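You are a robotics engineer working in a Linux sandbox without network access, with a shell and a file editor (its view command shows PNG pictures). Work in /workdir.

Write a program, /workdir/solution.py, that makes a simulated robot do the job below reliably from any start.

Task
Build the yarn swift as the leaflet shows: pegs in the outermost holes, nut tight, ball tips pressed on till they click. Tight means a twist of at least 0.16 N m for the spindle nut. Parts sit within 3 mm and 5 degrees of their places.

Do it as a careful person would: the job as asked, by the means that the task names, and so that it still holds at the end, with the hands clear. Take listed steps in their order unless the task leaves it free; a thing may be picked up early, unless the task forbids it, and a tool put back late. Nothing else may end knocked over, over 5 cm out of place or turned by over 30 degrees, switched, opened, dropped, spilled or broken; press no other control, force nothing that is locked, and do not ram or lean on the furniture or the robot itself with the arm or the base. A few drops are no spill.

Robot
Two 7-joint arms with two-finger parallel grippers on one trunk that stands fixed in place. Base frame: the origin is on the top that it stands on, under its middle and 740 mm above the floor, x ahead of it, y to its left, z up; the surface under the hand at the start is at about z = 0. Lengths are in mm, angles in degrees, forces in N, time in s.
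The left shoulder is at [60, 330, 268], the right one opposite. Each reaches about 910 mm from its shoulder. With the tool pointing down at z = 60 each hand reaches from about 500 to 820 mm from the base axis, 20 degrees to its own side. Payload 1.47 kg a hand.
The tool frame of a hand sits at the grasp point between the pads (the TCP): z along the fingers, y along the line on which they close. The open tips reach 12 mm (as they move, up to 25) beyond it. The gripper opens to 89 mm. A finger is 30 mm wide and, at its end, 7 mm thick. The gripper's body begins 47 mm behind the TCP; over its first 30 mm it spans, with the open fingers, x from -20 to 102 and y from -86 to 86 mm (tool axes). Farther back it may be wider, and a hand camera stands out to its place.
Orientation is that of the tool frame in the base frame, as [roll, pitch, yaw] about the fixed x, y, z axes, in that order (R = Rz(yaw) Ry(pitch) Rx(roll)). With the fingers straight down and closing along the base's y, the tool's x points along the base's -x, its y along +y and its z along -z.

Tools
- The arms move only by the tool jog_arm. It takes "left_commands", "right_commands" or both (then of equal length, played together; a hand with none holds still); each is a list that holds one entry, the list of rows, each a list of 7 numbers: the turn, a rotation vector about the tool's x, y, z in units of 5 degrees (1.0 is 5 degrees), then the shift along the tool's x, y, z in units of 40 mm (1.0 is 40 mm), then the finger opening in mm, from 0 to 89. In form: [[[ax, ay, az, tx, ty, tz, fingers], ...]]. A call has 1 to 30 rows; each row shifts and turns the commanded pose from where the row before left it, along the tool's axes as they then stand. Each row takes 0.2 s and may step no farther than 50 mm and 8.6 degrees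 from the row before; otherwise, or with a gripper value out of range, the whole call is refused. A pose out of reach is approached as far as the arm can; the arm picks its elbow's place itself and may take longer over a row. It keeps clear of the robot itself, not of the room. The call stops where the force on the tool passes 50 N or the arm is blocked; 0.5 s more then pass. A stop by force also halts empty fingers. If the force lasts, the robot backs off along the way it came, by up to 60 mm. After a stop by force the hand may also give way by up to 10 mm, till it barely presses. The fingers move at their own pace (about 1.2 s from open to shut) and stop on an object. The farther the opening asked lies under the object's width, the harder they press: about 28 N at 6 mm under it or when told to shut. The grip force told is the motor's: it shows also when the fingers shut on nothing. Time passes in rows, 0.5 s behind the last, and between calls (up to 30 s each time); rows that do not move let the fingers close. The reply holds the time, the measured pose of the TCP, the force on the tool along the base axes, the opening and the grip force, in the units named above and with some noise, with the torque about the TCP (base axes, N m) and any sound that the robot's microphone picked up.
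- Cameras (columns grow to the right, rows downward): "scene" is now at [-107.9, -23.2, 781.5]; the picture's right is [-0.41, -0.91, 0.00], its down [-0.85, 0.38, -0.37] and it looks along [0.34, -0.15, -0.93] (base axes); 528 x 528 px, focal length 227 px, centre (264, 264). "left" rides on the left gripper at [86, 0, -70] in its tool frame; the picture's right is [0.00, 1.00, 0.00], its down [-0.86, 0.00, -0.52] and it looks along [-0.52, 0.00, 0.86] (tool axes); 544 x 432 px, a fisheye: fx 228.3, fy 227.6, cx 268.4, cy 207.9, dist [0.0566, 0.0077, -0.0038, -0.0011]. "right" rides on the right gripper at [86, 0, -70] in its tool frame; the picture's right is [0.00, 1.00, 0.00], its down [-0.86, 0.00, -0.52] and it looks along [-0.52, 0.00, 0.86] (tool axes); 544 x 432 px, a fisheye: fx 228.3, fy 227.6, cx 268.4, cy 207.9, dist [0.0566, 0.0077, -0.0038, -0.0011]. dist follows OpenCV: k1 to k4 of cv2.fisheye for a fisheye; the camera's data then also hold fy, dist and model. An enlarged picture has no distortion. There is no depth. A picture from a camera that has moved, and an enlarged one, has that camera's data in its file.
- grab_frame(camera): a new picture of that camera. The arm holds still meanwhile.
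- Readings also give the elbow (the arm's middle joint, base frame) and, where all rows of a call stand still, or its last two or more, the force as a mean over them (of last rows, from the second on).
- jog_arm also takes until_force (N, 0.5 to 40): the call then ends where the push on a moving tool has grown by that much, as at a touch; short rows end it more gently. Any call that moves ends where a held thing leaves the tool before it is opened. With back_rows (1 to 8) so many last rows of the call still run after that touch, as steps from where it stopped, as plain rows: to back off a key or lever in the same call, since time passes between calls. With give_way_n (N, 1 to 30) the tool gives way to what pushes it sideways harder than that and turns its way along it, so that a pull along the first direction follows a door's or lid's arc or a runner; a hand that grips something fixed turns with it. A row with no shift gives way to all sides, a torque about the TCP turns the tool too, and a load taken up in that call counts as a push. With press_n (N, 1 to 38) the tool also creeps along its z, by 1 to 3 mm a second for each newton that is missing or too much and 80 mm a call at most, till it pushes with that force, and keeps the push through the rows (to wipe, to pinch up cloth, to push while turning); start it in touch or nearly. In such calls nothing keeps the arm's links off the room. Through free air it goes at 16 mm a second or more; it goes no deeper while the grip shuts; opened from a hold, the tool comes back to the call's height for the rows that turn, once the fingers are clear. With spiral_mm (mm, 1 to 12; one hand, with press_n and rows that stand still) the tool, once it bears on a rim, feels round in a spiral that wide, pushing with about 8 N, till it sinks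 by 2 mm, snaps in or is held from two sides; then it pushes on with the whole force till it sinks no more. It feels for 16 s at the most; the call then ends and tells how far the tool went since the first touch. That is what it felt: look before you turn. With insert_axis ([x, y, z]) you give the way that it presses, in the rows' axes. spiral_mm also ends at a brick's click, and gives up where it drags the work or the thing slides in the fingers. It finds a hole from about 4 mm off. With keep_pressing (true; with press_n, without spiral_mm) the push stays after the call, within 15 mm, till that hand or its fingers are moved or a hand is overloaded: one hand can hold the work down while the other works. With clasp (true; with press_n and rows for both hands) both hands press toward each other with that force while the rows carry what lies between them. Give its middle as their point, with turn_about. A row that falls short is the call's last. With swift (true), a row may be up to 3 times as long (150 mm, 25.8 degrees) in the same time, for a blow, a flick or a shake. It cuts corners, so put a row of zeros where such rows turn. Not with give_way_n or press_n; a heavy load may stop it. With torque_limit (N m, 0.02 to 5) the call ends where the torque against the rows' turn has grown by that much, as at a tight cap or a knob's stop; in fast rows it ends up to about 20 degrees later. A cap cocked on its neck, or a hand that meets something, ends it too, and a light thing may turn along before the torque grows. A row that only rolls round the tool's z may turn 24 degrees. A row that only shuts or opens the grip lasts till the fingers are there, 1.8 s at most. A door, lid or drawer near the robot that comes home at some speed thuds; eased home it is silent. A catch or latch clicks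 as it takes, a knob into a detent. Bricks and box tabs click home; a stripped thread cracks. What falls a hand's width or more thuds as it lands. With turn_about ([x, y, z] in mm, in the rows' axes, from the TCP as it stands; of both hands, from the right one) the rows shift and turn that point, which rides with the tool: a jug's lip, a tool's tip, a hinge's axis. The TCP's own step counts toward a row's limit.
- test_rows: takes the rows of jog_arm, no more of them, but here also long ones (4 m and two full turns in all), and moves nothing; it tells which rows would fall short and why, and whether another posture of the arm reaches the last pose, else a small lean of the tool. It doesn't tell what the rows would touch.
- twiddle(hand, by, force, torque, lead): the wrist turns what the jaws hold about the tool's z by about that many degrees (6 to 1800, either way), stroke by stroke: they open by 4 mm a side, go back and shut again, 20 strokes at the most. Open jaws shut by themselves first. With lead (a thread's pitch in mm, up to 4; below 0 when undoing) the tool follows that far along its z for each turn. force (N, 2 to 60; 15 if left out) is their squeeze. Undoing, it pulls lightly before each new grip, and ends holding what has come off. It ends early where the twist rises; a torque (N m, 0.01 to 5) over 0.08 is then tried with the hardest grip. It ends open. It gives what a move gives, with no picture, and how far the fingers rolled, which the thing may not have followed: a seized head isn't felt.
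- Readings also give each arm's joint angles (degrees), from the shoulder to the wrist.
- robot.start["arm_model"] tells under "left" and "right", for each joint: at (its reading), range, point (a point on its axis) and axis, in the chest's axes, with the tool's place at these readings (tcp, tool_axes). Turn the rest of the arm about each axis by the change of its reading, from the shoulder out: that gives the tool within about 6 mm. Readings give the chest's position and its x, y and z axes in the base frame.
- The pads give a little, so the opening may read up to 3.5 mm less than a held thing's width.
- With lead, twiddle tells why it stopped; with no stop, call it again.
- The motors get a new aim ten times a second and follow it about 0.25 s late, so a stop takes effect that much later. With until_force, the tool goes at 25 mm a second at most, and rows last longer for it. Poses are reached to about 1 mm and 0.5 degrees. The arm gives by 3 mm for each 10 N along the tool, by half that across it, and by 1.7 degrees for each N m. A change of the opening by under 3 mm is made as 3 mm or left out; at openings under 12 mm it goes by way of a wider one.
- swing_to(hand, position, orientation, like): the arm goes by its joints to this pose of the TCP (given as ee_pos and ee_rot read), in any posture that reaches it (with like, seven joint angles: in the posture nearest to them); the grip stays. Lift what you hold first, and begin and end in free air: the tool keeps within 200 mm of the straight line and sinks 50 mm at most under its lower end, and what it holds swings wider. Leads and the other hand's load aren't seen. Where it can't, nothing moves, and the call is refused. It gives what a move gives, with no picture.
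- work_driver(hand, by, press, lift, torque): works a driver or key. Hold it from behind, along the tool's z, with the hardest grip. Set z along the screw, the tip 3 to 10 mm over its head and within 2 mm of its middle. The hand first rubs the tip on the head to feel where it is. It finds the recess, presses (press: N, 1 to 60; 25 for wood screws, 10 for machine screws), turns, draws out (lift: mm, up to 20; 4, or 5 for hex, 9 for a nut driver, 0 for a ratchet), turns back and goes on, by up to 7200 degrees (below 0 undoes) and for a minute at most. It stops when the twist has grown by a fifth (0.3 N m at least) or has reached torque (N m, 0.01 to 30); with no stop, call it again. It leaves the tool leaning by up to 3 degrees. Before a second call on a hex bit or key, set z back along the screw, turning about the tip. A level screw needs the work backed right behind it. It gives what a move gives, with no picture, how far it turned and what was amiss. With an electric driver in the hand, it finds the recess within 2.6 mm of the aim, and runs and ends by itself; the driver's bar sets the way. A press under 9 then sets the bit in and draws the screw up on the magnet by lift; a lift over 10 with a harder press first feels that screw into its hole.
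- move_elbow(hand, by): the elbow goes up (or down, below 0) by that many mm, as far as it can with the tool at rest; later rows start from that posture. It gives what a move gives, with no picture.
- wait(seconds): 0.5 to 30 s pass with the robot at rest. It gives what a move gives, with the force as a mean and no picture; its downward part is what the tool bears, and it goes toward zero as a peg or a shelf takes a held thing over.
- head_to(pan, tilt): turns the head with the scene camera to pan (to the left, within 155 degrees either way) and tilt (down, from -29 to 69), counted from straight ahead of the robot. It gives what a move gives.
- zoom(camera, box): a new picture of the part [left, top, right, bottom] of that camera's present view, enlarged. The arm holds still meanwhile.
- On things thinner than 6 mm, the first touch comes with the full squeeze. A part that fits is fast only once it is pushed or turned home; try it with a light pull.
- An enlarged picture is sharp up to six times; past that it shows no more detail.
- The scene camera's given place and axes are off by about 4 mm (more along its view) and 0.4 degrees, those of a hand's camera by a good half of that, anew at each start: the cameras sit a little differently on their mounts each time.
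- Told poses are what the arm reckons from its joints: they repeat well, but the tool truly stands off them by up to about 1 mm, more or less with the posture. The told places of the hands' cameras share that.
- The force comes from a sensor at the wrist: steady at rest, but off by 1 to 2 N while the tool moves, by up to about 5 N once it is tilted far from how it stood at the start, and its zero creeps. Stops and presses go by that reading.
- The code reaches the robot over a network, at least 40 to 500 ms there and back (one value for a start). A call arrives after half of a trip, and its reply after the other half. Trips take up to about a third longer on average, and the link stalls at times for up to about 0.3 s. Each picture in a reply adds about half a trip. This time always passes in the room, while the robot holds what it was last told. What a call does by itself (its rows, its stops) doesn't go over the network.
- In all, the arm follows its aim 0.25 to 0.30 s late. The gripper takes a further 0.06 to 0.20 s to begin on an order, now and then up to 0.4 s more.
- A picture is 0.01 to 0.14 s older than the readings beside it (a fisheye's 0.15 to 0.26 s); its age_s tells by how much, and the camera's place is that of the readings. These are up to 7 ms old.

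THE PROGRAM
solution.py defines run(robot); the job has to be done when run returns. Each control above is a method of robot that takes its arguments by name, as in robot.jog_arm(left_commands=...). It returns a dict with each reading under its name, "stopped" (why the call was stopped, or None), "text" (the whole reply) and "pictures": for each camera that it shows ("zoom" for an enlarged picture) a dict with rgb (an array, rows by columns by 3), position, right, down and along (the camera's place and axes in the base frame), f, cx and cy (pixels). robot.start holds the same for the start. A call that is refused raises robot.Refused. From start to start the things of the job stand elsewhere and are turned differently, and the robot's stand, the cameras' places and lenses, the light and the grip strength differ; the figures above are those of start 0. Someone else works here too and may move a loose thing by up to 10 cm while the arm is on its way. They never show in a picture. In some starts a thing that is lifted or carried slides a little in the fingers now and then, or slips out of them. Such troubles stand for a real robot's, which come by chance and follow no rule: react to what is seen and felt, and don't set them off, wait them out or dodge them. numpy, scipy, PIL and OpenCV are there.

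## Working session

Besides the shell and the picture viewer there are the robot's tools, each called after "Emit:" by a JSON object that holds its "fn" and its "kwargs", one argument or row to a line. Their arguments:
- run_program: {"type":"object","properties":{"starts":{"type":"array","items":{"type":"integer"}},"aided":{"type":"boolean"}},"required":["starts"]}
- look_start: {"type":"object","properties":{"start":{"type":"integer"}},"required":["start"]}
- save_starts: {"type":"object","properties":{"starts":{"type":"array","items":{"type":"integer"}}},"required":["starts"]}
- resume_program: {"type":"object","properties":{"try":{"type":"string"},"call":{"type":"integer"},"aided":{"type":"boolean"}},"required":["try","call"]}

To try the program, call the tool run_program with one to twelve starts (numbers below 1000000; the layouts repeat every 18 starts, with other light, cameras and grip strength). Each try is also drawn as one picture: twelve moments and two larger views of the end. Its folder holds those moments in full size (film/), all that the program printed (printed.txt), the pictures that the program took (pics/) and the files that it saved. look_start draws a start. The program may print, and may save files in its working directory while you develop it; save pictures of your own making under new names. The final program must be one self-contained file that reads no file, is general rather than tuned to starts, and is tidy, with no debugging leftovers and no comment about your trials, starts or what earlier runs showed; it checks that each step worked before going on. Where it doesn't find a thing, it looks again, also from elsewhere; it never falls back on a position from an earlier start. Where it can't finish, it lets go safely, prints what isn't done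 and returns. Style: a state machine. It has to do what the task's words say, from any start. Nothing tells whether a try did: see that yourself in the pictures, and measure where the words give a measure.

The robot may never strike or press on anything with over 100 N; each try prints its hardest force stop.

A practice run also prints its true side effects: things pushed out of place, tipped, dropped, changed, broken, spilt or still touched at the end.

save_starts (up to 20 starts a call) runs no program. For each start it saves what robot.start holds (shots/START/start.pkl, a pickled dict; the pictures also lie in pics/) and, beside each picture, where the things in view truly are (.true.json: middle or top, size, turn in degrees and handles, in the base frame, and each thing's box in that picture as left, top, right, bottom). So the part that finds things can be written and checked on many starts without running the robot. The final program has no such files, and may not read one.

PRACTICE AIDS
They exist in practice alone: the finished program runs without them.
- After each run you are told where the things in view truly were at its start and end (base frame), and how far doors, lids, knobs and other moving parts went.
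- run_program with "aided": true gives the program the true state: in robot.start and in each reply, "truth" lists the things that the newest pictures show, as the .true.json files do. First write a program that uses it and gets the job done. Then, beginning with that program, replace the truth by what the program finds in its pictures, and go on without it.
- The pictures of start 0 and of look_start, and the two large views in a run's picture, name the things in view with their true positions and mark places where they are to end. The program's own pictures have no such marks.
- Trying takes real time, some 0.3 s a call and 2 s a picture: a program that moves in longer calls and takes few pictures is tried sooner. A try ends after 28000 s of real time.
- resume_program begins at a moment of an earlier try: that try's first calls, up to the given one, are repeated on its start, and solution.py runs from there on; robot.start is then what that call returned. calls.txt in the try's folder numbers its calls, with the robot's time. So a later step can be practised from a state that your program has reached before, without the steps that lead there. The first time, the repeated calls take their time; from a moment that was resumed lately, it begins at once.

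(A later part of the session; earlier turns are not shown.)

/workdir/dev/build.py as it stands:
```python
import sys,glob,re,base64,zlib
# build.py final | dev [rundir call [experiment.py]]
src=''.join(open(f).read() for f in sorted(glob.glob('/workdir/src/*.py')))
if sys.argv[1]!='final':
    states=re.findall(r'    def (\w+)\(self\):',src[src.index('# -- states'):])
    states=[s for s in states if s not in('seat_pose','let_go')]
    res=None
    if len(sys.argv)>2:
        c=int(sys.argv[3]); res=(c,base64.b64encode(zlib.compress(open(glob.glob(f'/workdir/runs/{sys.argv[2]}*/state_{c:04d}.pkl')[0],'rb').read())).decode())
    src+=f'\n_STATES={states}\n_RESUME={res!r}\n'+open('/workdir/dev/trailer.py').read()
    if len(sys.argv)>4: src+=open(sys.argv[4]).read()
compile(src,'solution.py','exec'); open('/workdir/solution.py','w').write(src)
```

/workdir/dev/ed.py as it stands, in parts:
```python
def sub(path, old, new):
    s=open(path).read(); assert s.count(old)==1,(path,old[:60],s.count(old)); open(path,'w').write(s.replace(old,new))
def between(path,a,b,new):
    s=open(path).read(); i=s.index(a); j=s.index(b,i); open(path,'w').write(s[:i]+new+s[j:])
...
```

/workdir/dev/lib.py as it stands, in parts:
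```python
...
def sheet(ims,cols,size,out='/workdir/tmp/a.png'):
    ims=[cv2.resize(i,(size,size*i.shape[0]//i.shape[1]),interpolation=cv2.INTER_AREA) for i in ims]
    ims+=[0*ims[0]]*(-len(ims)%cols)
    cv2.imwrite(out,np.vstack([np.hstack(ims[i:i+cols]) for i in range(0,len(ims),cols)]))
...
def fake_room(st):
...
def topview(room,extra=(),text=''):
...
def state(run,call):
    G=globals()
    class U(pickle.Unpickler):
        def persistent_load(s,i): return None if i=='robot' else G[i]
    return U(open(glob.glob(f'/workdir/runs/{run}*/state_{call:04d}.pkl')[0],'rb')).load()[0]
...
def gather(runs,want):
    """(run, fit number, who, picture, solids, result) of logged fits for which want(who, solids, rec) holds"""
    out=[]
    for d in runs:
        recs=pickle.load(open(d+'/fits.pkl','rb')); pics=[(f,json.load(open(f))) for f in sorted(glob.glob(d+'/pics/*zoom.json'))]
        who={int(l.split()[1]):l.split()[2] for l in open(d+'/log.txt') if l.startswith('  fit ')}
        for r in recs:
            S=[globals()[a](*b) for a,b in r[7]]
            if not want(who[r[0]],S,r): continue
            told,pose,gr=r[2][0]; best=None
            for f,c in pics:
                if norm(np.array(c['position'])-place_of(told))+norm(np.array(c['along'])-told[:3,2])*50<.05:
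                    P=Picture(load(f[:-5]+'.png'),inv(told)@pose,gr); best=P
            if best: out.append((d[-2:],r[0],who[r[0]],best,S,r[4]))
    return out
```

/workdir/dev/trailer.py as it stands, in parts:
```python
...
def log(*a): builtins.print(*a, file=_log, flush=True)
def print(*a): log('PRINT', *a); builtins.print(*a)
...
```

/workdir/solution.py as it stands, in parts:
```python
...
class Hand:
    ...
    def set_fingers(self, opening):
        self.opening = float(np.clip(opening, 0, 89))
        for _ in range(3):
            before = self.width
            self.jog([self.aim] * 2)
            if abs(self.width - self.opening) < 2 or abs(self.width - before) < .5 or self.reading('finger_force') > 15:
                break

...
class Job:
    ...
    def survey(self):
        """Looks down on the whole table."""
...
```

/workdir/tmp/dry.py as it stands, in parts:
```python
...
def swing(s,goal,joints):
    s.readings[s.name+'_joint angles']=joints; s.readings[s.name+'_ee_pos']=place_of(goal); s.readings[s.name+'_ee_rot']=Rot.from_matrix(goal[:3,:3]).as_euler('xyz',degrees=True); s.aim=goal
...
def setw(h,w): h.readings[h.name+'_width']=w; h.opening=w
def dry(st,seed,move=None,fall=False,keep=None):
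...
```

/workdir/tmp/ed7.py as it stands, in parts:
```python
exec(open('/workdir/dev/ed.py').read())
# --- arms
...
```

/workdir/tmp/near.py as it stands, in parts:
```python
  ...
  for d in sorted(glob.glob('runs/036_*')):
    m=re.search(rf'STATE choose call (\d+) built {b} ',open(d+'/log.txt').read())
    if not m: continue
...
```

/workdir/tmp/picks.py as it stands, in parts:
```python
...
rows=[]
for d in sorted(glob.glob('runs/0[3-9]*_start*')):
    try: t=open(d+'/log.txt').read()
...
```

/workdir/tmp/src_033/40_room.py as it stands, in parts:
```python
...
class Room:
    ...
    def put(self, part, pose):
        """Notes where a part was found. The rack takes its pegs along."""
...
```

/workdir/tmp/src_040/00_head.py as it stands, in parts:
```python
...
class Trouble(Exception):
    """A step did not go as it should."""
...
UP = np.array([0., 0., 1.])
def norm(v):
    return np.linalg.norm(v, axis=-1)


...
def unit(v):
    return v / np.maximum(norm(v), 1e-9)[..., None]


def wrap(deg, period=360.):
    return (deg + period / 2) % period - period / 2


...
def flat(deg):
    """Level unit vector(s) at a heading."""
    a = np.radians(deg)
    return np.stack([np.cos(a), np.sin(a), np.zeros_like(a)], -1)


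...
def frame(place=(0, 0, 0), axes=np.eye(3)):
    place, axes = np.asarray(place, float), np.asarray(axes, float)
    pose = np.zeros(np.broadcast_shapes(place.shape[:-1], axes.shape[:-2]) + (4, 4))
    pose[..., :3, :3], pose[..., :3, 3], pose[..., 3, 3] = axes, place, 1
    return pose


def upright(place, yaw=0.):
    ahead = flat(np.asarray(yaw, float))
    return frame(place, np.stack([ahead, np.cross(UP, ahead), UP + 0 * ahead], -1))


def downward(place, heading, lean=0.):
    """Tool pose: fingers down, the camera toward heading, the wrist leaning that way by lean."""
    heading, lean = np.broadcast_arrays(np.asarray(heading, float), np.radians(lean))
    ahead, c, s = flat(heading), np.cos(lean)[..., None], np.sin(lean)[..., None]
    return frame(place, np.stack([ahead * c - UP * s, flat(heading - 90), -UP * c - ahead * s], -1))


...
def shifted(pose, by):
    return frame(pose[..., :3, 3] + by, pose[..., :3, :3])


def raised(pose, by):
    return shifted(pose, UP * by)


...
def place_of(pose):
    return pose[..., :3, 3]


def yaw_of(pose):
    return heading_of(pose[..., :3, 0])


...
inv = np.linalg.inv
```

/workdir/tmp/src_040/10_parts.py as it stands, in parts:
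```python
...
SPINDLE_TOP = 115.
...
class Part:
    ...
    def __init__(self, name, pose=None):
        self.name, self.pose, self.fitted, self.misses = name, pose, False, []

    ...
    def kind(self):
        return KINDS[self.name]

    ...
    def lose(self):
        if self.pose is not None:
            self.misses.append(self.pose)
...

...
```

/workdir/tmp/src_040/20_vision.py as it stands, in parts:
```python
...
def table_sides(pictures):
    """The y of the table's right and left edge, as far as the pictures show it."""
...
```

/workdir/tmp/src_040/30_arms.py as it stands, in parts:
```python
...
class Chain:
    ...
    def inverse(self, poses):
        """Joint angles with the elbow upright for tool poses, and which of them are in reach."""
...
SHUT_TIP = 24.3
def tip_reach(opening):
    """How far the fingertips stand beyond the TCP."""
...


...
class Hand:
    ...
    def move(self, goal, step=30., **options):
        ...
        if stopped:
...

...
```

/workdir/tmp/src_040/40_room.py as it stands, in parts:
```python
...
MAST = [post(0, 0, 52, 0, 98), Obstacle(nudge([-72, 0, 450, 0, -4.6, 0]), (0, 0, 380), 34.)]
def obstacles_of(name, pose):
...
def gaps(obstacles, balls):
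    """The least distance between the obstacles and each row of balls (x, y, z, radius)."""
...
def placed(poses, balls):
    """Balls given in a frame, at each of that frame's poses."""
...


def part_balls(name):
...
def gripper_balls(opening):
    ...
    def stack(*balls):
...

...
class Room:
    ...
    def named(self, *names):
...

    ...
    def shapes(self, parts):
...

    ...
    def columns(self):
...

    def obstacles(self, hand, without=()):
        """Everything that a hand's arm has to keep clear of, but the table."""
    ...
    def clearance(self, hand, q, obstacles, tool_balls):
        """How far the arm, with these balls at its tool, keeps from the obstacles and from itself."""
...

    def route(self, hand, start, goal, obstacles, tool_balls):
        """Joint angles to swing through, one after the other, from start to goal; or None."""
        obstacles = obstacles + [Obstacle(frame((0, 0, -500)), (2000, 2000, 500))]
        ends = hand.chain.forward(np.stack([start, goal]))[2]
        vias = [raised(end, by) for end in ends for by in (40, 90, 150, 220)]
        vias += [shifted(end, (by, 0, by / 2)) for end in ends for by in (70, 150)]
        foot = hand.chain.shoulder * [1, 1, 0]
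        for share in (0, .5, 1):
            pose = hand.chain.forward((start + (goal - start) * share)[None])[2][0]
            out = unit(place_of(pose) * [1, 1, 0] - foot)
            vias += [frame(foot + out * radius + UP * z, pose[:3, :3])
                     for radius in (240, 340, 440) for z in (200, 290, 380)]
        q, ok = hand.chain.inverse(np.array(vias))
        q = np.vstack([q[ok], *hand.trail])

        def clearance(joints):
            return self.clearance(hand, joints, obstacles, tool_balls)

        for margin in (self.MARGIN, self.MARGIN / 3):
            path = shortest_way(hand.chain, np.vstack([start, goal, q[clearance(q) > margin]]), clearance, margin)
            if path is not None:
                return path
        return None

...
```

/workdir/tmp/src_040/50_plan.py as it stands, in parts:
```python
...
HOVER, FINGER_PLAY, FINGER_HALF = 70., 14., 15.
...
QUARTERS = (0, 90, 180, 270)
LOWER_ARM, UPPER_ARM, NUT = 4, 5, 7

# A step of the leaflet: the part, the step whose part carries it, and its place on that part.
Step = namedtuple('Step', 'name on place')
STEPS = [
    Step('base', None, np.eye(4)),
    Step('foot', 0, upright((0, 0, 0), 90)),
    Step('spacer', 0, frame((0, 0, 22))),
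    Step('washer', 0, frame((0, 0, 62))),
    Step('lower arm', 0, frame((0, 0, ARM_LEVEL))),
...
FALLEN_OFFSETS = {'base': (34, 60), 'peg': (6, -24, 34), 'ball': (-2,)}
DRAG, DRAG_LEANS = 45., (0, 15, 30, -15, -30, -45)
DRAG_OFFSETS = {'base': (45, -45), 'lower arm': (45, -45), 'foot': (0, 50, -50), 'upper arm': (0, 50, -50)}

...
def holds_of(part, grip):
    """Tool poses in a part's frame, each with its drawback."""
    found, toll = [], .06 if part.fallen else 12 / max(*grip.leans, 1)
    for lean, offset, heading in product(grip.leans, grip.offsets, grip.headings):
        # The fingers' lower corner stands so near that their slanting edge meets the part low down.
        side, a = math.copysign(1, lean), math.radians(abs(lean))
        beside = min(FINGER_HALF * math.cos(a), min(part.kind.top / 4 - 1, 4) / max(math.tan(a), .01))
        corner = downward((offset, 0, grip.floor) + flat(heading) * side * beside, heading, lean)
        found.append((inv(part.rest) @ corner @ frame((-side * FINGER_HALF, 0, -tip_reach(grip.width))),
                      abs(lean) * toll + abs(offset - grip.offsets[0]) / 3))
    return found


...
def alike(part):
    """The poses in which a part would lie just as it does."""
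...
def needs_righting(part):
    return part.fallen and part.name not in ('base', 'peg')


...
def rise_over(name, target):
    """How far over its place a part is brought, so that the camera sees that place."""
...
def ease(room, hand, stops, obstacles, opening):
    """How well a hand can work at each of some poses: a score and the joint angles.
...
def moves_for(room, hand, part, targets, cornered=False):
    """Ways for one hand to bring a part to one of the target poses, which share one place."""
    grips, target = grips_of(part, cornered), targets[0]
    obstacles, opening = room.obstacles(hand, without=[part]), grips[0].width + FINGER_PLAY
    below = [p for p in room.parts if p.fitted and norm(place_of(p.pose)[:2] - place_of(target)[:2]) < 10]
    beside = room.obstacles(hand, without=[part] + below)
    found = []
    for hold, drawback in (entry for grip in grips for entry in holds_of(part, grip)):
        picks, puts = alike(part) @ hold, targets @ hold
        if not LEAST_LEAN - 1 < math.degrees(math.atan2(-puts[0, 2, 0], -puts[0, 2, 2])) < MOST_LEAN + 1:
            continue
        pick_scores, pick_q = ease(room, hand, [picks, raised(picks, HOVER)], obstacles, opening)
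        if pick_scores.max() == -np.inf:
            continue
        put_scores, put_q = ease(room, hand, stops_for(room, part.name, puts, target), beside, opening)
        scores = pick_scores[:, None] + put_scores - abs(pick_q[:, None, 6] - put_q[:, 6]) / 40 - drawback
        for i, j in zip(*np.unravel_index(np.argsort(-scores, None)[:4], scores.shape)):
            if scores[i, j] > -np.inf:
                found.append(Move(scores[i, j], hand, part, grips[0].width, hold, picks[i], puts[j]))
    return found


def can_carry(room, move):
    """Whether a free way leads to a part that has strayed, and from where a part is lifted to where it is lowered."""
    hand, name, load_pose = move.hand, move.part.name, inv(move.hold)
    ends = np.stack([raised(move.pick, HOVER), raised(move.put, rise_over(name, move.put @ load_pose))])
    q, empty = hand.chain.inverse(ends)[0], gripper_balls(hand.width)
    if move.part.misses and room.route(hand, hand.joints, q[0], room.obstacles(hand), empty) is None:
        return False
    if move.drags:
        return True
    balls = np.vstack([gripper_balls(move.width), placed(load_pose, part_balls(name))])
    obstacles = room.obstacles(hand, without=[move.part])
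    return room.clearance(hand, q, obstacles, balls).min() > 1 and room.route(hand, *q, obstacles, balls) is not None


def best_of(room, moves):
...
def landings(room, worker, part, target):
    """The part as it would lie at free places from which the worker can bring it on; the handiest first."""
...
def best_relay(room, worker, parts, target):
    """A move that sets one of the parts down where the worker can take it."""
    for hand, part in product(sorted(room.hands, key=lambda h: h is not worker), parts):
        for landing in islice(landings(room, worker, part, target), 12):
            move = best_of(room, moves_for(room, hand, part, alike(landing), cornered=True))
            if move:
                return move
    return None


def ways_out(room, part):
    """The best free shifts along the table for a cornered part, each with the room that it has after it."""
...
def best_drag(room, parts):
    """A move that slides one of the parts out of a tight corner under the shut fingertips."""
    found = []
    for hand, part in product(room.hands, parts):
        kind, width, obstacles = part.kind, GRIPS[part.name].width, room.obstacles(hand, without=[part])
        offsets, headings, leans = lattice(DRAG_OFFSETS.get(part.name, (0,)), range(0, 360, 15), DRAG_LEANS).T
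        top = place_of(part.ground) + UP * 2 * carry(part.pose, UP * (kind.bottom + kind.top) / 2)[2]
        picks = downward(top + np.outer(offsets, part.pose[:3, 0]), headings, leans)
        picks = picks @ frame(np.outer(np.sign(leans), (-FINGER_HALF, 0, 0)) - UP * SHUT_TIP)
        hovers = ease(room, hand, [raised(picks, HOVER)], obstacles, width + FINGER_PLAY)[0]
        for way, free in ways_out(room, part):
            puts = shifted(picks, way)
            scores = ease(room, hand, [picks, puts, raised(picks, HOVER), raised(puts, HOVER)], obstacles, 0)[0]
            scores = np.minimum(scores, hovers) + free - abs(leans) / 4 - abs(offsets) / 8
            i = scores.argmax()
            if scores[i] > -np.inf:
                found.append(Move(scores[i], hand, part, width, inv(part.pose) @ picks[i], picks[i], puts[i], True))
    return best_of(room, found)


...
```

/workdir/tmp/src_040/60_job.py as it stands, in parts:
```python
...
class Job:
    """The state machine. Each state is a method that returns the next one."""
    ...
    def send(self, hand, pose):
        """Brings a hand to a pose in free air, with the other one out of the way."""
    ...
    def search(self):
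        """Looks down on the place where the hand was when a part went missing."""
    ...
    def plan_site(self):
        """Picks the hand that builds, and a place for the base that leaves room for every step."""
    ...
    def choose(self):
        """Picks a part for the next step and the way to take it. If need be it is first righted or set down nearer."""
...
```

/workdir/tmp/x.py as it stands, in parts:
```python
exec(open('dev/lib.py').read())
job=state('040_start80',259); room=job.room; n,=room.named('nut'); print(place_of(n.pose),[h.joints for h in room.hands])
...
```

```bash
cd /workdir && cat > tmp/moved.py <<'E'
exec(open('dev/lib.py').read())
import re
for d in sorted(glob.glob('runs/0[3-9]*_start*')):
    try: t=open(d+'/log.txt').read()
    except: continue
    seen=set()
    for m in re.finditer(r'STATE (pick|approach) call (\d+) built (\d+) (.*?)\n(.*?)(?=STATE)',t,re.S):
        if 'TROUBLE' not in m.group(5) or m.group(3) in seen: continue
        try: j=state(d[5:],int(m.group(2)))
        except Exception as e: continue
        if j.part is None or j.part.misses: continue
        seen.add(m.group(3)); i=j.room.parts.index(j.part)
        n=re.search(r'STATE choose call (\d+)',t[m.end():])
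        if not n: continue
        k=state(d[5:],int(n.group(1))); p=k.room.parts[i]
        if p.pose is None: continue
        B=placed(p.pose,part_balls(p.name))
        print(d[5:],m.group(1),m.group(3),p.name,place_of(j.part.pose)[:2].round(),place_of(p.pose)[:2].round(),'d %.0f turn %.0f'%(norm(place_of(p.pose-j.part.pose)),wrap(yaw_of(p.pose)-yaw_of(j.part.pose),180)),'gap %.0f robot %.0f'%(gaps(k.room.shapes(q for q in k.room.parts if q is not p),B),gaps(MAST+k.room.columns(),B)))
E
python3 tmp/moved.py
```

```text
035_start21 approach 15 ball [196. -39.] [101. -34.] d 95 turn 0 gap 43 robot 41
036_start39 pick 0 base [246. 303.] [246. 306.] d 3 turn -1 gap 31 robot 85
036_start42 pick 1 foot [286. 130.] [283. 132.] d 3 turn -1 gap 44 robot 113
036_start43 pick 2 spacer [ 343. -623.] [ 346. -623.] d 3 turn 0 gap 36 robot 322
036_start43 pick 14 ball [ 160. -655.] [  76. -659.] d 84 turn 0 gap 110 robot 252
036_start48 approach 0 base [ 245. -251.] [ 246. -251.] d 0 turn 0 gap 97 robot 50
037_start54 pick 1 foot [248. 241.] [206. 208.] d 54 turn -0 gap 14 robot 42
037_start55 pick 6 washer [ 124. -158.] [  59. -160.] d 65 turn 0 gap 15 robot 90
037_start55 pick 8 peg [292.   3.] [425. 199.] d 246 turn 42 gap -16 robot 317
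037_start56 pick 2 spacer [ 334. -761.] [ 332. -754.] d 7 turn 0 gap 30 robot 418
037_start63 pick 1 foot [203. 717.] [195. 726.] d 12 turn -4 gap 37 robot 319
037_start63 pick 7 nut [195. -42.] [192. -43.] d 4 turn 0 gap 16 robot 130
037_start64 pick 6 washer [  48. -215.] [  52. -222.] d 8 turn 0 gap 72 robot 28
039_start54 pick 1 foot [248. 241.] [247. 240.] d 2 turn -0 gap 45 robot 24
039_start54 pick 2 spacer [ 347. -568.] [ 421. -573.] d 74 turn 0 gap 103 robot 349
039_start64 approach 1 foot [174. 697.] [180. 668.] d 29 turn 19 gap 28 robot 207
039_start66 approach 1 foot [231. 236.] [326. 204.] d 100 turn -0 gap 14 robot 105
039_start66 pick 3 washer [ 236. -648.] [ 232. -648.] d 3 turn 0 gap 72 robot 281
039_start67 approach 1 foot [168. 717.] [203. 805.] d 94 turn 0 gap 150 robot 376
039_start70 pick 7 nut [  17. -562.] [ -34. -598.] d 62 turn 0 gap 76 robot 205
039_start71 approach 7 nut [  -9. -175.] [  -9. -174.] d 1 turn 0 gap 70 robot 92
039_start75 pick 2 spacer [ 290. -208.] [ 341. -227.] d 54 turn 0 gap 104 robot 213
040_start76 pick 3 washer [ 206. -787.] [ 141. -851.] d 91 turn 0 gap 54 robot 448
040_start78 pick 6 washer [ 249. -791.] [ 210. -861.] d 80 turn 0 gap 39 robot 472
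040_start79 approach 11 peg [  78. -510.] [  21. -423.] d 105 turn 26 gap 49 robot -3
040_start80 pick 7 nut [ 141. -218.] [  89. -244.] d 59 turn 0 gap 147 robot 12
```

```bash
cd /workdir && cat tmp/dry.py
```

```text
# dry.py <-|step|stepF> <seeds> [layouts]: planning only; the part of that step is displaced (F: and falls over)
exec(open('dev/lib.py').read())
import builtins
def swing(s,goal,joints):
    s.readings[s.name+'_joint angles']=joints; s.readings[s.name+'_ee_pos']=place_of(goal); s.readings[s.name+'_ee_rot']=Rot.from_matrix(goal[:3,:3]).as_euler('xyz',degrees=True); s.aim=goal
Hand.swing=swing
def setw(h,w): h.readings[h.name+'_width']=w; h.opening=w
def dry(st,seed,move=None,fall=False,keep=None):
    rng=np.random.default_rng([seed,st,move or 0])
    room=fake_room(st); job=Job.__new__(Job); Job.__init__(job,room.hands[0].robot); job.hands=room.hands; job.room=room; job.hand=room.hands[0]
    notes=[]; t=time.time(); moved=move is None
    job.plan_site(); tmax=0; worst=99
    while len(job.built)<16:
        t1=time.time()
        try:
            job.choices=0
            job.choose(); tmax=max(tmax,time.time()-t1); h=job.move.hand; p=job.part; worst=min(worst,job.move.score)
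            job.send(h,raised(job.move.pick,HOVER)); setw(h,job.move.width+14)
            if not moved and len(job.built)==move:
                moved=True
                for k in range(500):
                    if fall:
                        c=(place_of(p.pose)+(place_of(job.target)-place_of(p.pose))*max(rng.uniform(-.5,1),0))*[1,1,0]
                        P=upright(c+flat(rng.uniform(0,360))*rng.uniform(0,80),yaw_of(p.pose)+rng.choice([90,-90])+rng.uniform(-30,30) if p.kind.length else rng.uniform(0,360))@resting(p.name,rng.choice([r for r in RESTS[p.name] if r]))
                    else: P=upright(place_of(p.pose)+flat(rng.uniform(0,360))*rng.uniform(40,100),yaw_of(p.pose)+rng.uniform(-15,15))
                    b=placed(P,part_balls(p.name))
                    if gaps(MAST+room.columns()+room.shapes(q for q in room.parts if q is not p),b)>(3 if fall else 12) and b[:,0].min()>0 and b[:,1].min()>room.table_sides[0]+30 and b[:,1].max()<room.table_sides[1]-30:
                        p.lose(); p.pose=P; notes.append(f'moved {p.name} to {place_of(P)[:2].round()} tilt {tilt_of(P):.0f}'); break
                if p.name=='base': job.plan_site()
                continue
            h.load,h.load_pose=p,inv(job.move.hold); setw(h,job.move.width)
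            job.send(h,raised(job.move.put,rise_over(p.name,job.target)))
            h.load=None; p.pose=job.move.put@inv(job.move.hold)
            if job.aside and p.name in RESTS: p.pose=p.ground@resting(p.name,min(RESTS[p.name],key=lambda r:abs(r-tilt_of(p.pose))))
            top=job.target[2,3]+p.kind.top; G=raised(job.move.put,max(top,SPINDLE_TOP)+50-job.move.put[2,3]); swing(h,G,h.chain.inverse(G)[0][0])
            if job.aside:
                notes.append(f'relay {p.name}{len(job.built)} {h.name[0]} {place_of(p.pose)[:2].round()} {tilt_of(p.pose):.0f}')
                if not job.built: job.plan_site()
            else:
                p.pose=job.target; p.fitted=True; job.built.append(p)
                if fall and moved and all(q.fitted for q in room.parts if q.misses): break
            if len(notes)>12: raise Trouble('loop')
        except Trouble as e:
            notes.append(f'FAIL {len(job.built)} {e}')
            if keep is not None: keep.append(topview(room,text=f'{st} {seed} {e}'[:40]))
            break
    print(st,seed,job.worker.name[0],'%.0fs max %.1f worst %.0f'%(time.time()-t,tmax,worst),*notes,sep=' | ',flush=True)
    return job
if __name__=='__main__':
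    a=sys.argv[1]; mv=None if a=='-' else int(a.rstrip('F')); keep=[]
    for st in (map(int,sys.argv[3:]) if len(sys.argv)>3 else range(18)):
        for seed in range(int(sys.argv[2])): dry(st,seed,mv,a.endswith('F'),keep)
    if keep: sheet(keep[:12],3,620,f'/workdir/tmp/fail_{a}.png')
```

```bash
cd /workdir && cat > tmp/reach.py <<'E'
# reach.py <samples> <steps,..> <layouts..>: a part is displaced as by the other worker; can it still be brought?
import sys
_src=open('tmp/dry.py').read(); exec(_src[:_src.index('def dry')])
import copy as cp
def act(job):
    job.choices=0; job.choose(); h=job.move.hand; p=job.part
    job.send(h,hover_of(job.move) if 'hover_of' in globals() else raised(job.move.pick,HOVER)); setw(h,job.move.width+14)
    if job.move.drags:
        p.pose=job.target; G=shifted(h.aim,place_of(job.move.put-job.move.pick)); swing(h,G,h.chain.inverse(G)[0][0]); return 'drag'+h.name[0]
    h.load,h.load_pose=p,inv(job.move.hold); setw(h,job.move.width)
    job.send(h,raised(job.move.put,rise_over(p.name,job.target)))
    h.load=None; p.pose=job.move.put@inv(job.move.hold)
    top=job.target[2,3]+p.kind.top; G=raised(job.move.put,max(top,SPINDLE_TOP)+50-job.move.put[2,3]) if not job.aside else h.aim; swing(h,G,h.chain.inverse(G)[0][0])
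    if job.aside: return 'relay'+h.name[0]
    p.pose=job.target; p.fitted=True; job.built.append(p); return 'ok'
N=int(sys.argv[1]); steps=list(map(int,sys.argv[2].split(','))); keep=[]; tally={}
for st in map(int,sys.argv[3:]):
    room=fake_room(st); job=Job.__new__(Job); Job.__init__(job,room.hands[0].robot); job.hands=room.hands; job.room=room; job.hand=room.hands[0]
    for h in job.hands: h.robot=None
    first={id(p):p.pose for p in room.parts}; job.plan_site()
    while len(job.built)<=max(steps):
        b=len(job.built)
        for k in range(N*(b in steps)):
            rng=np.random.default_rng([st,b,k]); name=STEPS[b].name
            homes=[first[id(p)] for p in room.named(name)]; home=homes[k%len(homes)]
            j=cp.deepcopy(job); r=j.room; p=[q for q in r.named(name) if not q.fitted][0]
            for _ in range(500):
                P=upright(place_of(home)+flat(rng.uniform(0,360))*rng.uniform(50,100),yaw_of(home)); B=placed(P,part_balls(name))
                if gaps(MAST+r.columns()+r.shapes(q for q in r.parts if q is not p),B)>12 and B[:,0].min()>-50 and B[:,1].min()>r.table_sides[0]+30 and B[:,1].max()<r.table_sides[1]-30: break
            else: continue
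            p.lose(); p.pose=P; j.troubles=1; notes=[]; t=time.time()
            try:
                while len(j.built)==b:
                    notes.append(act(j))
                    if len(notes)>7: raise Trouble('loop')
            except Trouble as e: notes.append('FAIL '+str(e)[:40]); keep.append(topview(r,text=f'{st} {b} {k} {place_of(p.pose)[:2].round()}'))
            T=tally.setdefault(b,[0,0]); T[0]+=notes[-1]=='ok'; T[1]+=1
            if notes[-1]!='ok' or 'drag' in ''.join(notes): print(st,b,k,name,place_of(P)[:2].round(),*notes,'%.0fs'%(time.time()-t),flush=True)
        while len(job.built)==b: act(job)
print(tally)
if keep: sheet(keep[:15],3,620,f'/workdir/tmp/reach_{sys.argv[3]}.png')
E
export OMP_NUM_THREADS=1 OPENBLAS_NUM_THREADS=1; (timeout 570 python3 tmp/reach.py 8 6,7,15 0 1 2 3 4 5 6 7 8 > tmp/r0.txt 2>&1 &) ; timeout 570 python3 tmp/reach.py 8 6,7,15 9 10 11 12 13 14 15 16 17 > tmp/r1.txt 2>&1; cat tmp/r0.txt tmp/r1.txt
```

```text
1 7 0 nut [-38. -85.] FAIL the nut cannot be brought to its place f 75s
1 7 4 nut [  25. -234.] FAIL the nut cannot be brought to its place f 5s
1 7 7 nut [ -48. -108.] dragl relayl ok 99s
3 7 0 nut [  -5. -250.] FAIL the nut cannot be brought to its place f 246s
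3 7 2 nut [  34. -229.] FAIL the nut cannot be brought to its place f 5s
3 7 4 nut [  66. -229.] FAIL the nut cannot be brought to its place f 5s
3 7 5 nut [  91. -233.] FAIL the nut cannot be brought to its place f 5s
5 7 1 nut [  61. -223.] FAIL the nut cannot be brought to its place f 6s
{6: [72, 72], 7: [65, 72], 15: [72, 72]}
11 6 4 washer [   2. -243.] FAIL the washer cannot be brought to its plac 37s
11 7 2 nut [ -23. -232.] FAIL the nut cannot be brought to its place f 392s
```

```bash
cd /workdir && cat > tmp/x.py <<'E'
exec(open('dev/lib.py').read())
job=state('040_start80',259); room=job.room; n,=room.named('nut'); room.leeway=12
print(room.hands[0].chain.limits, room.hands[0].chain.wrist,norm(room.hands[0].chain.upper),norm(room.hands[0].chain.fore))
for h,hds in zip(room.hands,((210,225,240,255,270,45,60,75,90),(75,255))):
    obs=room.obstacles(h,without=[n]); out=[]
    for hd,ln in product(hds,(-60,-45,-30,15,33)):
        pk=downward(place_of(n.pose)+UP*14,hd,ln)@frame(np.sign(ln)*np.array((-15,0,0))-UP*SHUT_TIP)
        r=[]
        for pose,op in((pk,0),(raised(pk,70),44),(pk@frame(-UP*70),44)):
            q,ok=h.chain.inverse(pose)
            g=[room.clearance(h,q,[o],gripper_balls(op))[0] for o in obs]; r.append((bool(ok[0]),round(min(g)),int(np.argmin(g))))
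        if r[0][1]>-25: print(h.name,hd,ln,r,h.chain.inverse(pk)[0][0].round())
E
python3 tmp/x.py
```

```text
[[-175.  175.]
 [-116.  118.]
 [-175.  175.]
 [  -3.  181.]
 [-175.  175.]
 [ -95.  178.]
 [-175.  175.]] [-75.9   -0.05 246.75] 297.7367559314113 351.1635089242617
left 210 -60 [(True, 9, 5), (True, -13, 6), (True, 51, 6)] [  68.   38.   -0.  110.   79.   61. -143.]
left 210 -45 [(True, 0, 5), (True, -41, 6), (True, 4, 6)] [  74.   33.   -0.  111.   68.   47. -130.]
left 210 -30 [(True, -22, 5), (True, -57, 6), (True, -34, 6)] [  80.   31.   -0.  111.   50.   38. -110.]
left 225 -60 [(True, 8, 5), (False, 49, 39), (True, 36, 44)] [ 60.  56.  -0. 101. -89. -57.  27.]
left 225 -45 [(True, 0, 5), (True, -42, 6), (True, 8, 6)] [  78.   29.   -0.  118.   84.   37. -130.]
left 240 -45 [(True, -1, 5), (False, 66, 6), (False, 34, 38)] [ 66.  41.  -0. 116. -80. -36.  33.]
left 255 -45 [(True, -10, 42), (True, -42, 6), (True, 11, 6)] [ 73.  35.  -0. 131. -42. -34.  13.]
left 270 -60 [(True, -21, 2), (True, -9, 6), (True, 16, 2)] [ 85.  44.  -0. 137.  -5. -62.  -0.]
left 270 -45 [(True, -1, 5), (True, -42, 6), (True, 10, 6)] [ 85.  33.  -0. 137.  -6. -35.   2.]
left 270 -30 [(False, 73, 38), (False, -67, 6), (False, 46, 38)] [ 77.  31.  -0. 118.  69.   7. -80.]
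left 45 33 [(True, -1, 5), (True, -16, 6), (True, 21, 6)] [ 82.  29.  -0. 116.  64.  29.  71.]
left 60 33 [(False, 0, 5), (True, -14, 6), (True, 25, 6)] [ 87.  27.  -0. 120.  76.  18.  76.]
left 75 33 [(False, 26, 3), (False, -60, 6), (False, 2, 6)] [  90.   27.   -0.  126.  -59.   -9. -134.]
left 90 33 [(True, -2, 5), (False, -34, 6), (False, 39, 2)] [  84.   28.   -0.  131.  -16.  -12. -169.]
right 75 33 [(True, -2, 5), (True, -47, 0), (True, 12, 0)] [ 73. -23.   0. 175.  -1.  61.  -1.]
right 255 -60 [(False, 0, 42), (False, 12, 5), (False, 10, 42)] [ 74.  13.   0. 152.  -1.  74. 180.]
right 255 -45 [(False, -1, 5), (False, -1, 5), (False, 49, 5)] [ 74.  -5.   0. 165.  -1.  65. 180.]
```

```bash
cd /workdir && cp tmp/e.py tmp/e_040.py && cat > tmp/e.py <<'E'


def _run(robot):
    job = Job(robot); L, R = job.hands; room = job.room
    job.survey()
    def probe(h, way, n, tag):
        row = [0, 0, 0, *(h.aim[:3, :3].T @ way / 40), h.opening]
        o = robot._r.test_rows(**{h.name + '_commands': [[list(map(float, row))] * n]})
        log('PROBE', tag, place_of(h.aim), way, o['text'][:700])
    col = np.array([60., -330, 0])
    for h, out, hd, ln in ((L, 70, 45, 33), (L, 70, 270, -45), (L, 70, 210, -45), (L, 100, 225, -45), (R, 70, 70, 33), (R, 30, 30, 33), (R, 0, 0, 20)):
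        try:
            pose = downward(col + flat(out) * 200 + UP * 50, hd, ln) @ frame(-UP * SHUT_TIP)
            job.send(h, pose); h.set_fingers(0)
            tag = f'{h.name} out {out} hd {hd} lean {ln}'
            probe(h, -flat(out) * 5 - UP * 1, 30, tag + ' in')
            h.move(shifted(pose, -flat(out) * 60), 10, until_force=8)
            probe(h, -flat(out) * 3 - UP * 1, 30, tag + ' in2')
            probe(h, -flat(out) * 2 + UP * 4, 30, tag + ' up')
            h.move(pose, 10)
        except Trouble as t:
            log('T', t)
E
python3 dev/build.py dev && cat tmp/e.py >> solution.py
```

```text
(no output)
```

Emit:
{"fn": "run_program", "kwargs": {
  "starts": [80]
}}

```text
start 80: the program ran to its end; ended at 103 s after 67 calls; force stops 0; side effects: none; picture: runs/041_start80/film.png
truly, at the start (base frame, mm): 
truly, at the end (base frame, mm):
```

```bash
cd /workdir; grep -A3 "^PROBE\|^T " runs/041_start80/log.txt | grep -v "^  [0-9]* [0-9]*s\|^--" | cut -c1-520
```

```text
PROBE left out 70 hd 45 lean 33 in [ 137.8 -132.7   70.4] [-1.7 -4.7 -1. ] left hand would fall short: row 24, 25, 26, 27, 28, 29, 30 (row 24: the arm would meet the robot's body; short by 5.0 mm and 0.0 degrees; no clear posture reaches the last pose from here)
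PROBE left out 70 hd 45 lean 33 in2 [ 117.2 -189.1   70.4] [-1.  -2.8 -1. ] left hand would fall short: row 20, 21, 22, 23, 24, 25, 26, 27, 28, 29, 30 (row 20: the arm would meet the robot's body; short by 3.0 mm and 0.0 degrees; no clear posture reaches the last pose from here)
PROBE left out 70 hd 45 lean 33 up [ 117.2 -189.1   70.4] [-0.7 -1.9  4. ] left hand would fall short: row 19, 20, 21, 22, 23, 24, 25, 26, 27, 28, 29, 30 (row 19: the arm would meet the other arm; short by 4.0 mm and 0.0 degrees; no clear posture reaches the last pose from here; it does with the tool turned by [-11.0, 11.0, 0.0] degrees about the base axes)
PROBE left out 70 hd 270 lean -45 in [ 128.4 -124.9   67.2] [-1.7 -4.7 -1. ] left hand would fall short: row 25, 26, 27, 28, 29, 30 (row 25: the arm would meet the robot's body; short by 5.0 mm and 0.0 degrees; no clear posture reaches the last pose from here)
PROBE left out 70 hd 270 lean -45 in2 [ 107.9 -181.3   67.2] [-1.  -2.8 -1. ] left hand would fall short: row 21, 22, 23, 24, 25, 26, 27, 28, 29, 30 (row 21: the arm would meet the robot's body; short by 3.0 mm and 0.0 degrees; no clear posture reaches the last pose from here)
PROBE left out 70 hd 270 lean -45 up [ 107.9 -181.3   67.2] [-0.7 -1.9  4. ] left hand would fall short: row 9, 10, 11, 12, 13, 14, 15, 16, 17, 18, 19, 20, 21, 22, 23, 24, 25, 26, 27, 28, 29, 30 (row 9: the arm would meet the other arm; short by 5.0 mm and 0.0 degrees; no clear posture reaches the last pose from here; it does with the tool turned by [-21.0, 15.0, -15.0] degrees about the base axes)
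PROBE left out 70 hd 210 lean -45 in [ 143.3 -133.5   67.2] [-1.7 -4.7 -1. ] left hand would fall short: row 25, 26, 27, 28, 29, 30 (row 25: the arm would meet the robot's body; short by 5.0 mm and 0.0 degrees; no clear posture reaches the last pose from here)
PROBE left out 70 hd 210 lean -45 in2 [ 122.8 -189.9   67.2] [-1.  -2.8 -1. ] left hand would fall short: row 21, 22, 23, 24, 25, 26, 27, 28, 29, 30 (row 21: the arm would meet the robot's body; short by 3.0 mm and 0.0 degrees; no clear posture reaches the last pose from here)
PROBE left out 70 hd 210 lean -45 up [ 122.8 -189.9   67.2] [-0.7 -1.9  4. ] left hand would fall short: row 12, 13, 14, 15, 16, 17, 18, 19, 20, 21, 22, 23, 24, 25, 26, 27, 28, 29, 30 (row 12: the arm would meet the other arm; short by 4.0 mm and 0.0 degrees; no clear posture reaches the last pose from here; it does with the tool turned by [-8.0, 13.0, 0.0] degrees about the base axes)
PROBE left out 100 hd 225 lean -45 in [  37.4 -120.9   67.2] [ 0.9 -4.9 -1. ] left hand would fall short: row 25, 26, 27, 28, 29, 30 (row 25: the arm would meet the robot's body; short by 5.0 mm and 0.0 degrees; no clear posture reaches the last pose from here)
PROBE left out 100 hd 225 lean -45 in2 [  47.8 -180.    67.2] [ 0.5 -3.  -1. ] left hand would fall short: row 21, 22, 23, 24, 25, 26, 27, 28, 29, 30 (row 21: the arm would meet the robot's body; short by 3.0 mm and 0.0 degrees; no clear posture reaches the last pose from here)
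PROBE left out 100 hd 225 lean -45 up [  47.8 -180.    67.2] [ 0.3 -2.   4. ] left hand would fall short: row 6, 7, 8, 9, 10, 11, 12, 13, 14, 15, 16, 17, 18, 19, 20, 21, 22, 23, 24, 25, 26, 27, 28, 29, 30 (row 6: the arm would meet the other arm; short by 3.0 mm and 0.0 degrees; no clear posture reaches the last pose from here)
PROBE right out 70 hd 70 lean 33 in [ 132.9 -129.6   70.4] [-1.7 -4.7 -1. ] right hand would fall short: row 24, 25, 26, 27, 28, 29, 30 (row 24: the arm would meet the robot's body; short by 4.0 mm and 0.0 degrees; no clear posture reaches the last pose from here)
PROBE right out 70 hd 70 lean 33 in2 [ 112.4 -186.    70.4] [-1.  -2.8 -1. ] right hand would fall short: row 20, 21, 22, 23, 24, 25, 26, 27, 28, 29, 30 (row 20: the arm would meet the robot's body; short by 3.0 mm and 0.0 degrees; no clear posture reaches the last pose from here)
PROBE right out 70 hd 70 lean 33 up [ 112.4 -186.    70.4] [-0.7 -1.9  4. ] every row is in reach
PROBE right out 30 hd 30 lean 33 in [ 244.7 -223.4   70.4] [-4.3 -2.5 -1. ] right hand would fall short: row 22, 23, 24, 25, 26, 27, 28, 29, 30 (row 22: the arm would meet the robot's body; short by 4.0 mm and 0.0 degrees; no clear posture reaches the last pose from here)
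PROBE right out 30 hd 30 lean 33 in2 [ 192.7 -253.4   70.4] [-2.6 -1.5 -1. ] right hand would fall short: row 16, 17, 18, 19, 20, 21, 22, 23, 24, 25, 26, 27, 28, 29, 30 (row 16: the arm would meet the robot's body; short by 3.0 mm and 0.0 degrees; no clear posture reaches the last pose from here)
PROBE right out 30 hd 30 lean 33 up [ 192.7 -253.4   70.4] [-1.7 -1.   4. ] every row is in reach
PROBE right out 0 hd 0 lean 20 in [ 268.3 -330.    72.8] [-5. -0. -1.] right hand would fall short: row 21, 22, 23, 24, 25, 26, 27, 28, 29, 30 (row 21: the arm would meet the robot's body; short by 4.0 mm and 0.0 degrees; no clear posture reaches the last pose from here)
PROBE right out 0 hd 0 lean 20 in2 [ 208.3 -330.    72.8] [-3. -0. -1.] right hand would fall short: row 15, 16, 17, 18, 19, 20, 21, 22, 23, 24, 25, 26, 27, 28, 29, 30 (row 15: the arm would meet the robot's body; short by 3.0 mm and 0.0 degrees; no clear posture reaches the last pose from here)
PROBE right out 0 hd 0 lean 20 up [ 208.3 -330.    72.8] [-2.  0.  4.] every row is in reach
```

```bash
cd /workdir && cat > tmp/x.py <<'E'
exec(open('dev/lib.py').read())
job=state('040_start80',259); room=job.room; n,=room.named('nut'); room.leeway=12
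h=room.hands[0]; obs=room.obstacles(h,without=[n])
for p,hd,ln in (((104.6,-223,142.4),45,33),((102.3,-196.5,99),270,-45),((115,-210.8,111),210,-45),((49.3,-190,87),225,-45)):
    q,ok=h.chain.inverse(downward(p,hd,ln)); g=[room.clearance(h,q,[o],gripper_balls(0))[0] for o in obs]; print(ok,q.round(),round(min(g)),np.argmin(g))
E
python3 tmp/x.py; grep "swing\|jog" runs/041_start80/log.txt | cut -c1-110 | sed -n 6,30p
```

```text
[ True] [[ 79.  14.  -0. 121.  50.  36.  85.]] -3 6
[ True] [[ 81.  18.  -0. 147. -13. -30.   5.]] 3 6
[ True] [[  70.   21.   -0.  117.   62.   52. -124.]] -9 6
[ True] [[  83.   15.   -0.  131.   87.   34. -129.]] 11 6
  12 30s swing l   [477.6 193.4 379.7] [151.7   4.1   7.5] F [-0.1  0.1 -0.3] T [-6  0 -1] w 88.8 0.0
  13 32s swing l   [ 137.1 -132.5   70. ] [-179.8   33.1   45.1] F [-0.3  0.3  0.3] T [-3 -4  2] w 88.8 0.0
  14 34s jog_a l 2  [ 137.4 -132.6   69.9] [-179.9   33.1   45. ] F [-0.3  0.4  0.3] T [-5 -5  3] w 0.0 17.6
  15 37s jog_a l 6 {'until_force': 8} [ 116.8 -189.1   70.3] [-179.9   33.1   45. ] F [-0.2  0.2  0.1] T [-3 -
  16 39s jog_a l 6  [ 137.8 -132.4   69.9] [-179.9   33.1   45.1] F [-0.1  0.2  0.6] T [ 0 -4  1] w 0.0 18.0
  17 41s swing l   [ 137.7 -132.1  220.2] [-179.9   33.3   45.2] F [-0.3 -0.2  0.5] T [ 4 -6 -1] w 0.0 18.1
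  18 43s swing l   [ 127.8 -125.1   67.6] [-179.8  -45.1  -90. ] F [ 0.1 -0.3 -0.2] T [-3  5 -4] w 0.0 17.8
  19 44s jog_a l 2  [ 128.1 -124.9   67.5] [-179.9  -45.1  -89.8] F [ 0.4 -0.1 -0.2] T [-3  7 -6] w 0.0 17.8
  20 47s jog_a l 6 {'until_force': 8} [ 107.7 -180.5   67. ] [-179.9  -45.   -89.8] F [0.1 0.  0.1] T [-2  3 -
  21 49s jog_a l 6  [ 128.2 -124.5   67.5] [-179.9  -45.1  -90.2] F [0.1 0.2 0.1] T [-3  3 -4] w 0.0 17.7
  22 52s swing l   [ 143.4 -133.   287.4] [-179.7  -45.  -150.2] F [-0.2  0.3  0.3] T [-3 -5  2] w 0.0 17.6
  23 54s swing l   [ 142.6 -133.    67.4] [ 180.   -45.  -150.1] F [-0.1  0.2  0.6] T [ 0 -5  1] w 0.0 17.7
  24 55s jog_a l 2  [ 143.  -134.    67.1] [-180.   -44.9 -150.1] F [-0.2  0.2  0.5] T [ 0 -7  1] w 0.0 17.6
  25 58s jog_a l 6 {'until_force': 8} [ 122.7 -189.5   66.6] [-180.   -44.9 -150.1] F [-0.3  0.3  0.4] T [-2 -
  26 60s jog_a l 6  [ 143.2 -133.8   67. ] [-179.9  -44.9 -150.1] F [-0.1  0.1  0.3] T [ 0 -4  1] w 0.0 18.3
  27 62s swing l   [120.5  -3.8 290.1] [-179.9  -45.  -150.1] F [-0.6  0.2  0.4] T [-1 -9  4] w 0.0 17.7
  28 65s swing l   [  37.5 -120.6   67.1] [-179.8  -45.1 -134.9] F [-0.3 -0.1  0.2] T [ 1 -4  0] w 0.0 18.1
  29 66s jog_a l 2  [  37.6 -120.7   67. ] [-179.8  -45.1 -134.9] F [0.1 0.  0. ] T [-2  2 -2] w 0.0 17.6
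  30 69s jog_a l 6 {'until_force': 8} [  47.5 -180.2   66.5] [-179.9  -45.  -135. ] F [-0.1  0.4  0.3] T [-3 -
  31 71s jog_a l 6  [  37.9 -120.7   67. ] [-179.8  -45.1 -134.9] F [-0.2  0.2  0. ] T [-3 -1  1] w 0.0 17.4
  32 75s swing l   [497.8 370.8 379.6] [-141.   -22.5  -25.9] F [ 1.5  0.  -0.4] T [ 5 12 11] w 0.0 17.5
  33 77s swing l   [184.3 546.3 560.1] [179.8   0.   60. ] F [0.2 0.3 0. ] T [-4  2  1] w 0.0 17.5
  34 79s swing r   [ 256.8 -192.3  200.2] [179.7  16.3  34.9] F [-0.1  0.   0.1] T [ 0 -2  0] w 88.8 0.1
  35 81s swing r   [ 132.2 -130.2   70.3] [179.7  33.2  70. ] F [-0.3  0.2 -0.1] T [-2 -3  3] w 88.8 0.0
  36 83s jog_a r 2  [ 133.  -129.8   70.3] [179.8  33.1  70. ] F [ 0.   0.5 -0.1] T [-9  0  3] w 0.0 22.0
```

```bash
cd /workdir && python3 - <<'E'
exec(open('/workdir/dev/ed.py').read())
sub(L,"DRAG, DRAG_LEANS = 45., (0, 15, 30, -15, -30, -45)\nDRAG_OFFSETS = {'base': (45, -45), 'lower arm': (45, -45), 'foot': (0, 50, -50), 'upper arm': (0, 50, -50)}",
"DRAG, DRAG_LEANS = 45., (0, 15, 30, -15, -30, -45, -58)\nDRAG_OFFSETS = {'base': (45, -45), 'lower arm': (45, -45), 'foot': (0, 50, -50), 'upper arm': (0, 50, -50),\n                'washer': (0, 9), 'nut': (0, 9)}")
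sub(L,"""        found.append((inv(part.rest) @ corner @ frame((-side * FINGER_HALF, 0, -tip_reach(grip.width))),
                      abs(lean) * toll + abs(offset - grip.offsets[0]) / 3))
    return found
""","""        hold = inv(part.rest) @ corner @ frame((-side * FINGER_HALF, 0, -tip_reach(grip.width)))
        if gaps(own_bar, placed(hold, gripper_balls(grip.width + FINGER_PLAY))) > 2:
            found.append((hold, abs(lean) * toll + abs(offset - grip.offsets[0]) / 3))
    return found


def hover_over(part, picks):
    \"\"\"From where the hand comes to a part: along the fingers or, if the part may stand tall, from over it.\"\"\"
    if part.name in TALL:
        return raised(picks, HOVER * (2 if part.fallen else 1))
    return raised(picks, 10) @ frame(-UP * (HOVER - 10))
""")
sub(L,"""    found, toll = [], .06 if part.fallen else 12 / max(*grip.leans, 1)
""","""    found, toll = [], .06 if part.fallen else 12 / max(*grip.leans, 1)
    own_bar = obstacles_of('base', np.eye(4))[:1] if part.name == 'base' else []
""")
sub(L,"LOWER_ARM, UPPER_ARM, NUT = 4, 5, 7\n","LOWER_ARM, UPPER_ARM, NUT = 4, 5, 7\nTALL = ('base', 'peg')\n")
sub(L,"part.fallen and part.name not in ('base', 'peg')","part.fallen and part.name not in TALL")
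sub(L,"ease(room, hand, [picks, raised(picks, HOVER)], obstacles, opening)","ease(room, hand, [picks, hover_over(part, picks)], obstacles, opening)")
sub(L,"ends = np.stack([raised(move.pick, HOVER), raised","ends = np.stack([hover_over(move.part, move.pick), raised")
sub(L,"""        for landing in islice(landings(room, worker, part, target), 12):
            move = best_of(room, moves_for(room, hand, part, alike(landing), cornered=True))
            if move:""","""        choices = (moves_for(room, hand, part, alike(landing), cornered=True)
                   for landing in islice(landings(room, worker, part, target), 12))
        for moves in islice(filter(None, choices), 4):
            move = best_of(room, moves)
            if move:""")
between(L,"        picks = downward(top + np.outer(offsets","            scores = np.minimum(scores, hovers)","""        for way, free in ways_out(room, part):
            picks = downward(top + np.outer(offsets, part.pose[:3, 0] if kind.length else unit(way)), headings, leans)
            picks = picks @ frame(np.outer(np.sign(leans), (-FINGER_HALF, 0, 0)) - UP * SHUT_TIP)
            puts = shifted(picks, way)
            stops = [picks, puts, hover_over(part, puts), hover_over(part, picks)]
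            scores = np.minimum(ease(room, hand, stops, obstacles, 0)[0],
                                ease(room, hand, stops[-1:], obstacles, width + FINGER_PLAY)[0])
""")
sub(R,"    vias += [shifted(end, (by, 0, by / 2)) for end in ends for by in (70, 150)]\n","    vias += [shifted(end, (by, 0, by / 2)) for end in ends for by in (70, 150)]\n        vias += [raised(end @ frame(-UP * by), by / 3) for end in ends for by in (50, 120) if end[2, 2] > -.95]\n")
E
sed -n '/^def best_drag/,/return best_of/p' src/50_plan.py; cat dev/ed.py; grep -n "HOVER" src/60_job.py
```

```text
def best_drag(room, parts):
    """A move that slides one of the parts out of a tight corner under the shut fingertips."""
    found = []
    for hand, part in product(room.hands, parts):
        kind, width, obstacles = part.kind, GRIPS[part.name].width, room.obstacles(hand, without=[part])
        offsets, headings, leans = lattice(DRAG_OFFSETS.get(part.name, (0,)), range(0, 360, 15), DRAG_LEANS).T
        top = place_of(part.ground) + UP * 2 * carry(part.pose, UP * (kind.bottom + kind.top) / 2)[2]
        for way, free in ways_out(room, part):
            picks = downward(top + np.outer(offsets, part.pose[:3, 0] if kind.length else unit(way)), headings, leans)
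            picks = picks @ frame(np.outer(np.sign(leans), (-FINGER_HALF, 0, 0)) - UP * SHUT_TIP)
            puts = shifted(picks, way)
            stops = [picks, puts, hover_over(part, puts), hover_over(part, picks)]
            scores = np.minimum(ease(room, hand, stops, obstacles, 0)[0],
                                ease(room, hand, stops[-1:], obstacles, width + FINGER_PLAY)[0])
            scores = np.minimum(scores, hovers) + free - abs(leans) / 4 - abs(offsets) / 8
            i = scores.argmax()
            if scores[i] > -np.inf:
                found.append(Move(scores[i], hand, part, width, inv(part.pose) @ picks[i], picks[i], puts[i], True))
    return best_of(room, found)
def sub(path, old, new):
    s=open(path).read(); assert s.count(old)==1,(path,old[:60],s.count(old)); open(path,'w').write(s.replace(old,new))
def between(path,a,b,new):
    s=open(path).read(); i=s.index(a); j=s.index(b,i); open(path,'w').write(s[:i]+new+s[j:])
H,P,V,A,R,L,J=[f'/workdir/src/{n}.py' for n in '00_head 10_parts 20_vision 30_arms 40_room 50_plan 60_job'.split()]
329:        self.send(hand, raised(self.move.pick, HOVER))
365:        hand.move(raised(hand.aim, HOVER - 24), 12)
567:        best = ease(self.room, hand, [starts, ends, raised(starts, HOVER)], obstacles, opening)[0].argmax()
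568:        self.send(hand, raised(starts[best], HOVER))
611:                self.send(hand, raised(self.move.pick, HOVER))
```

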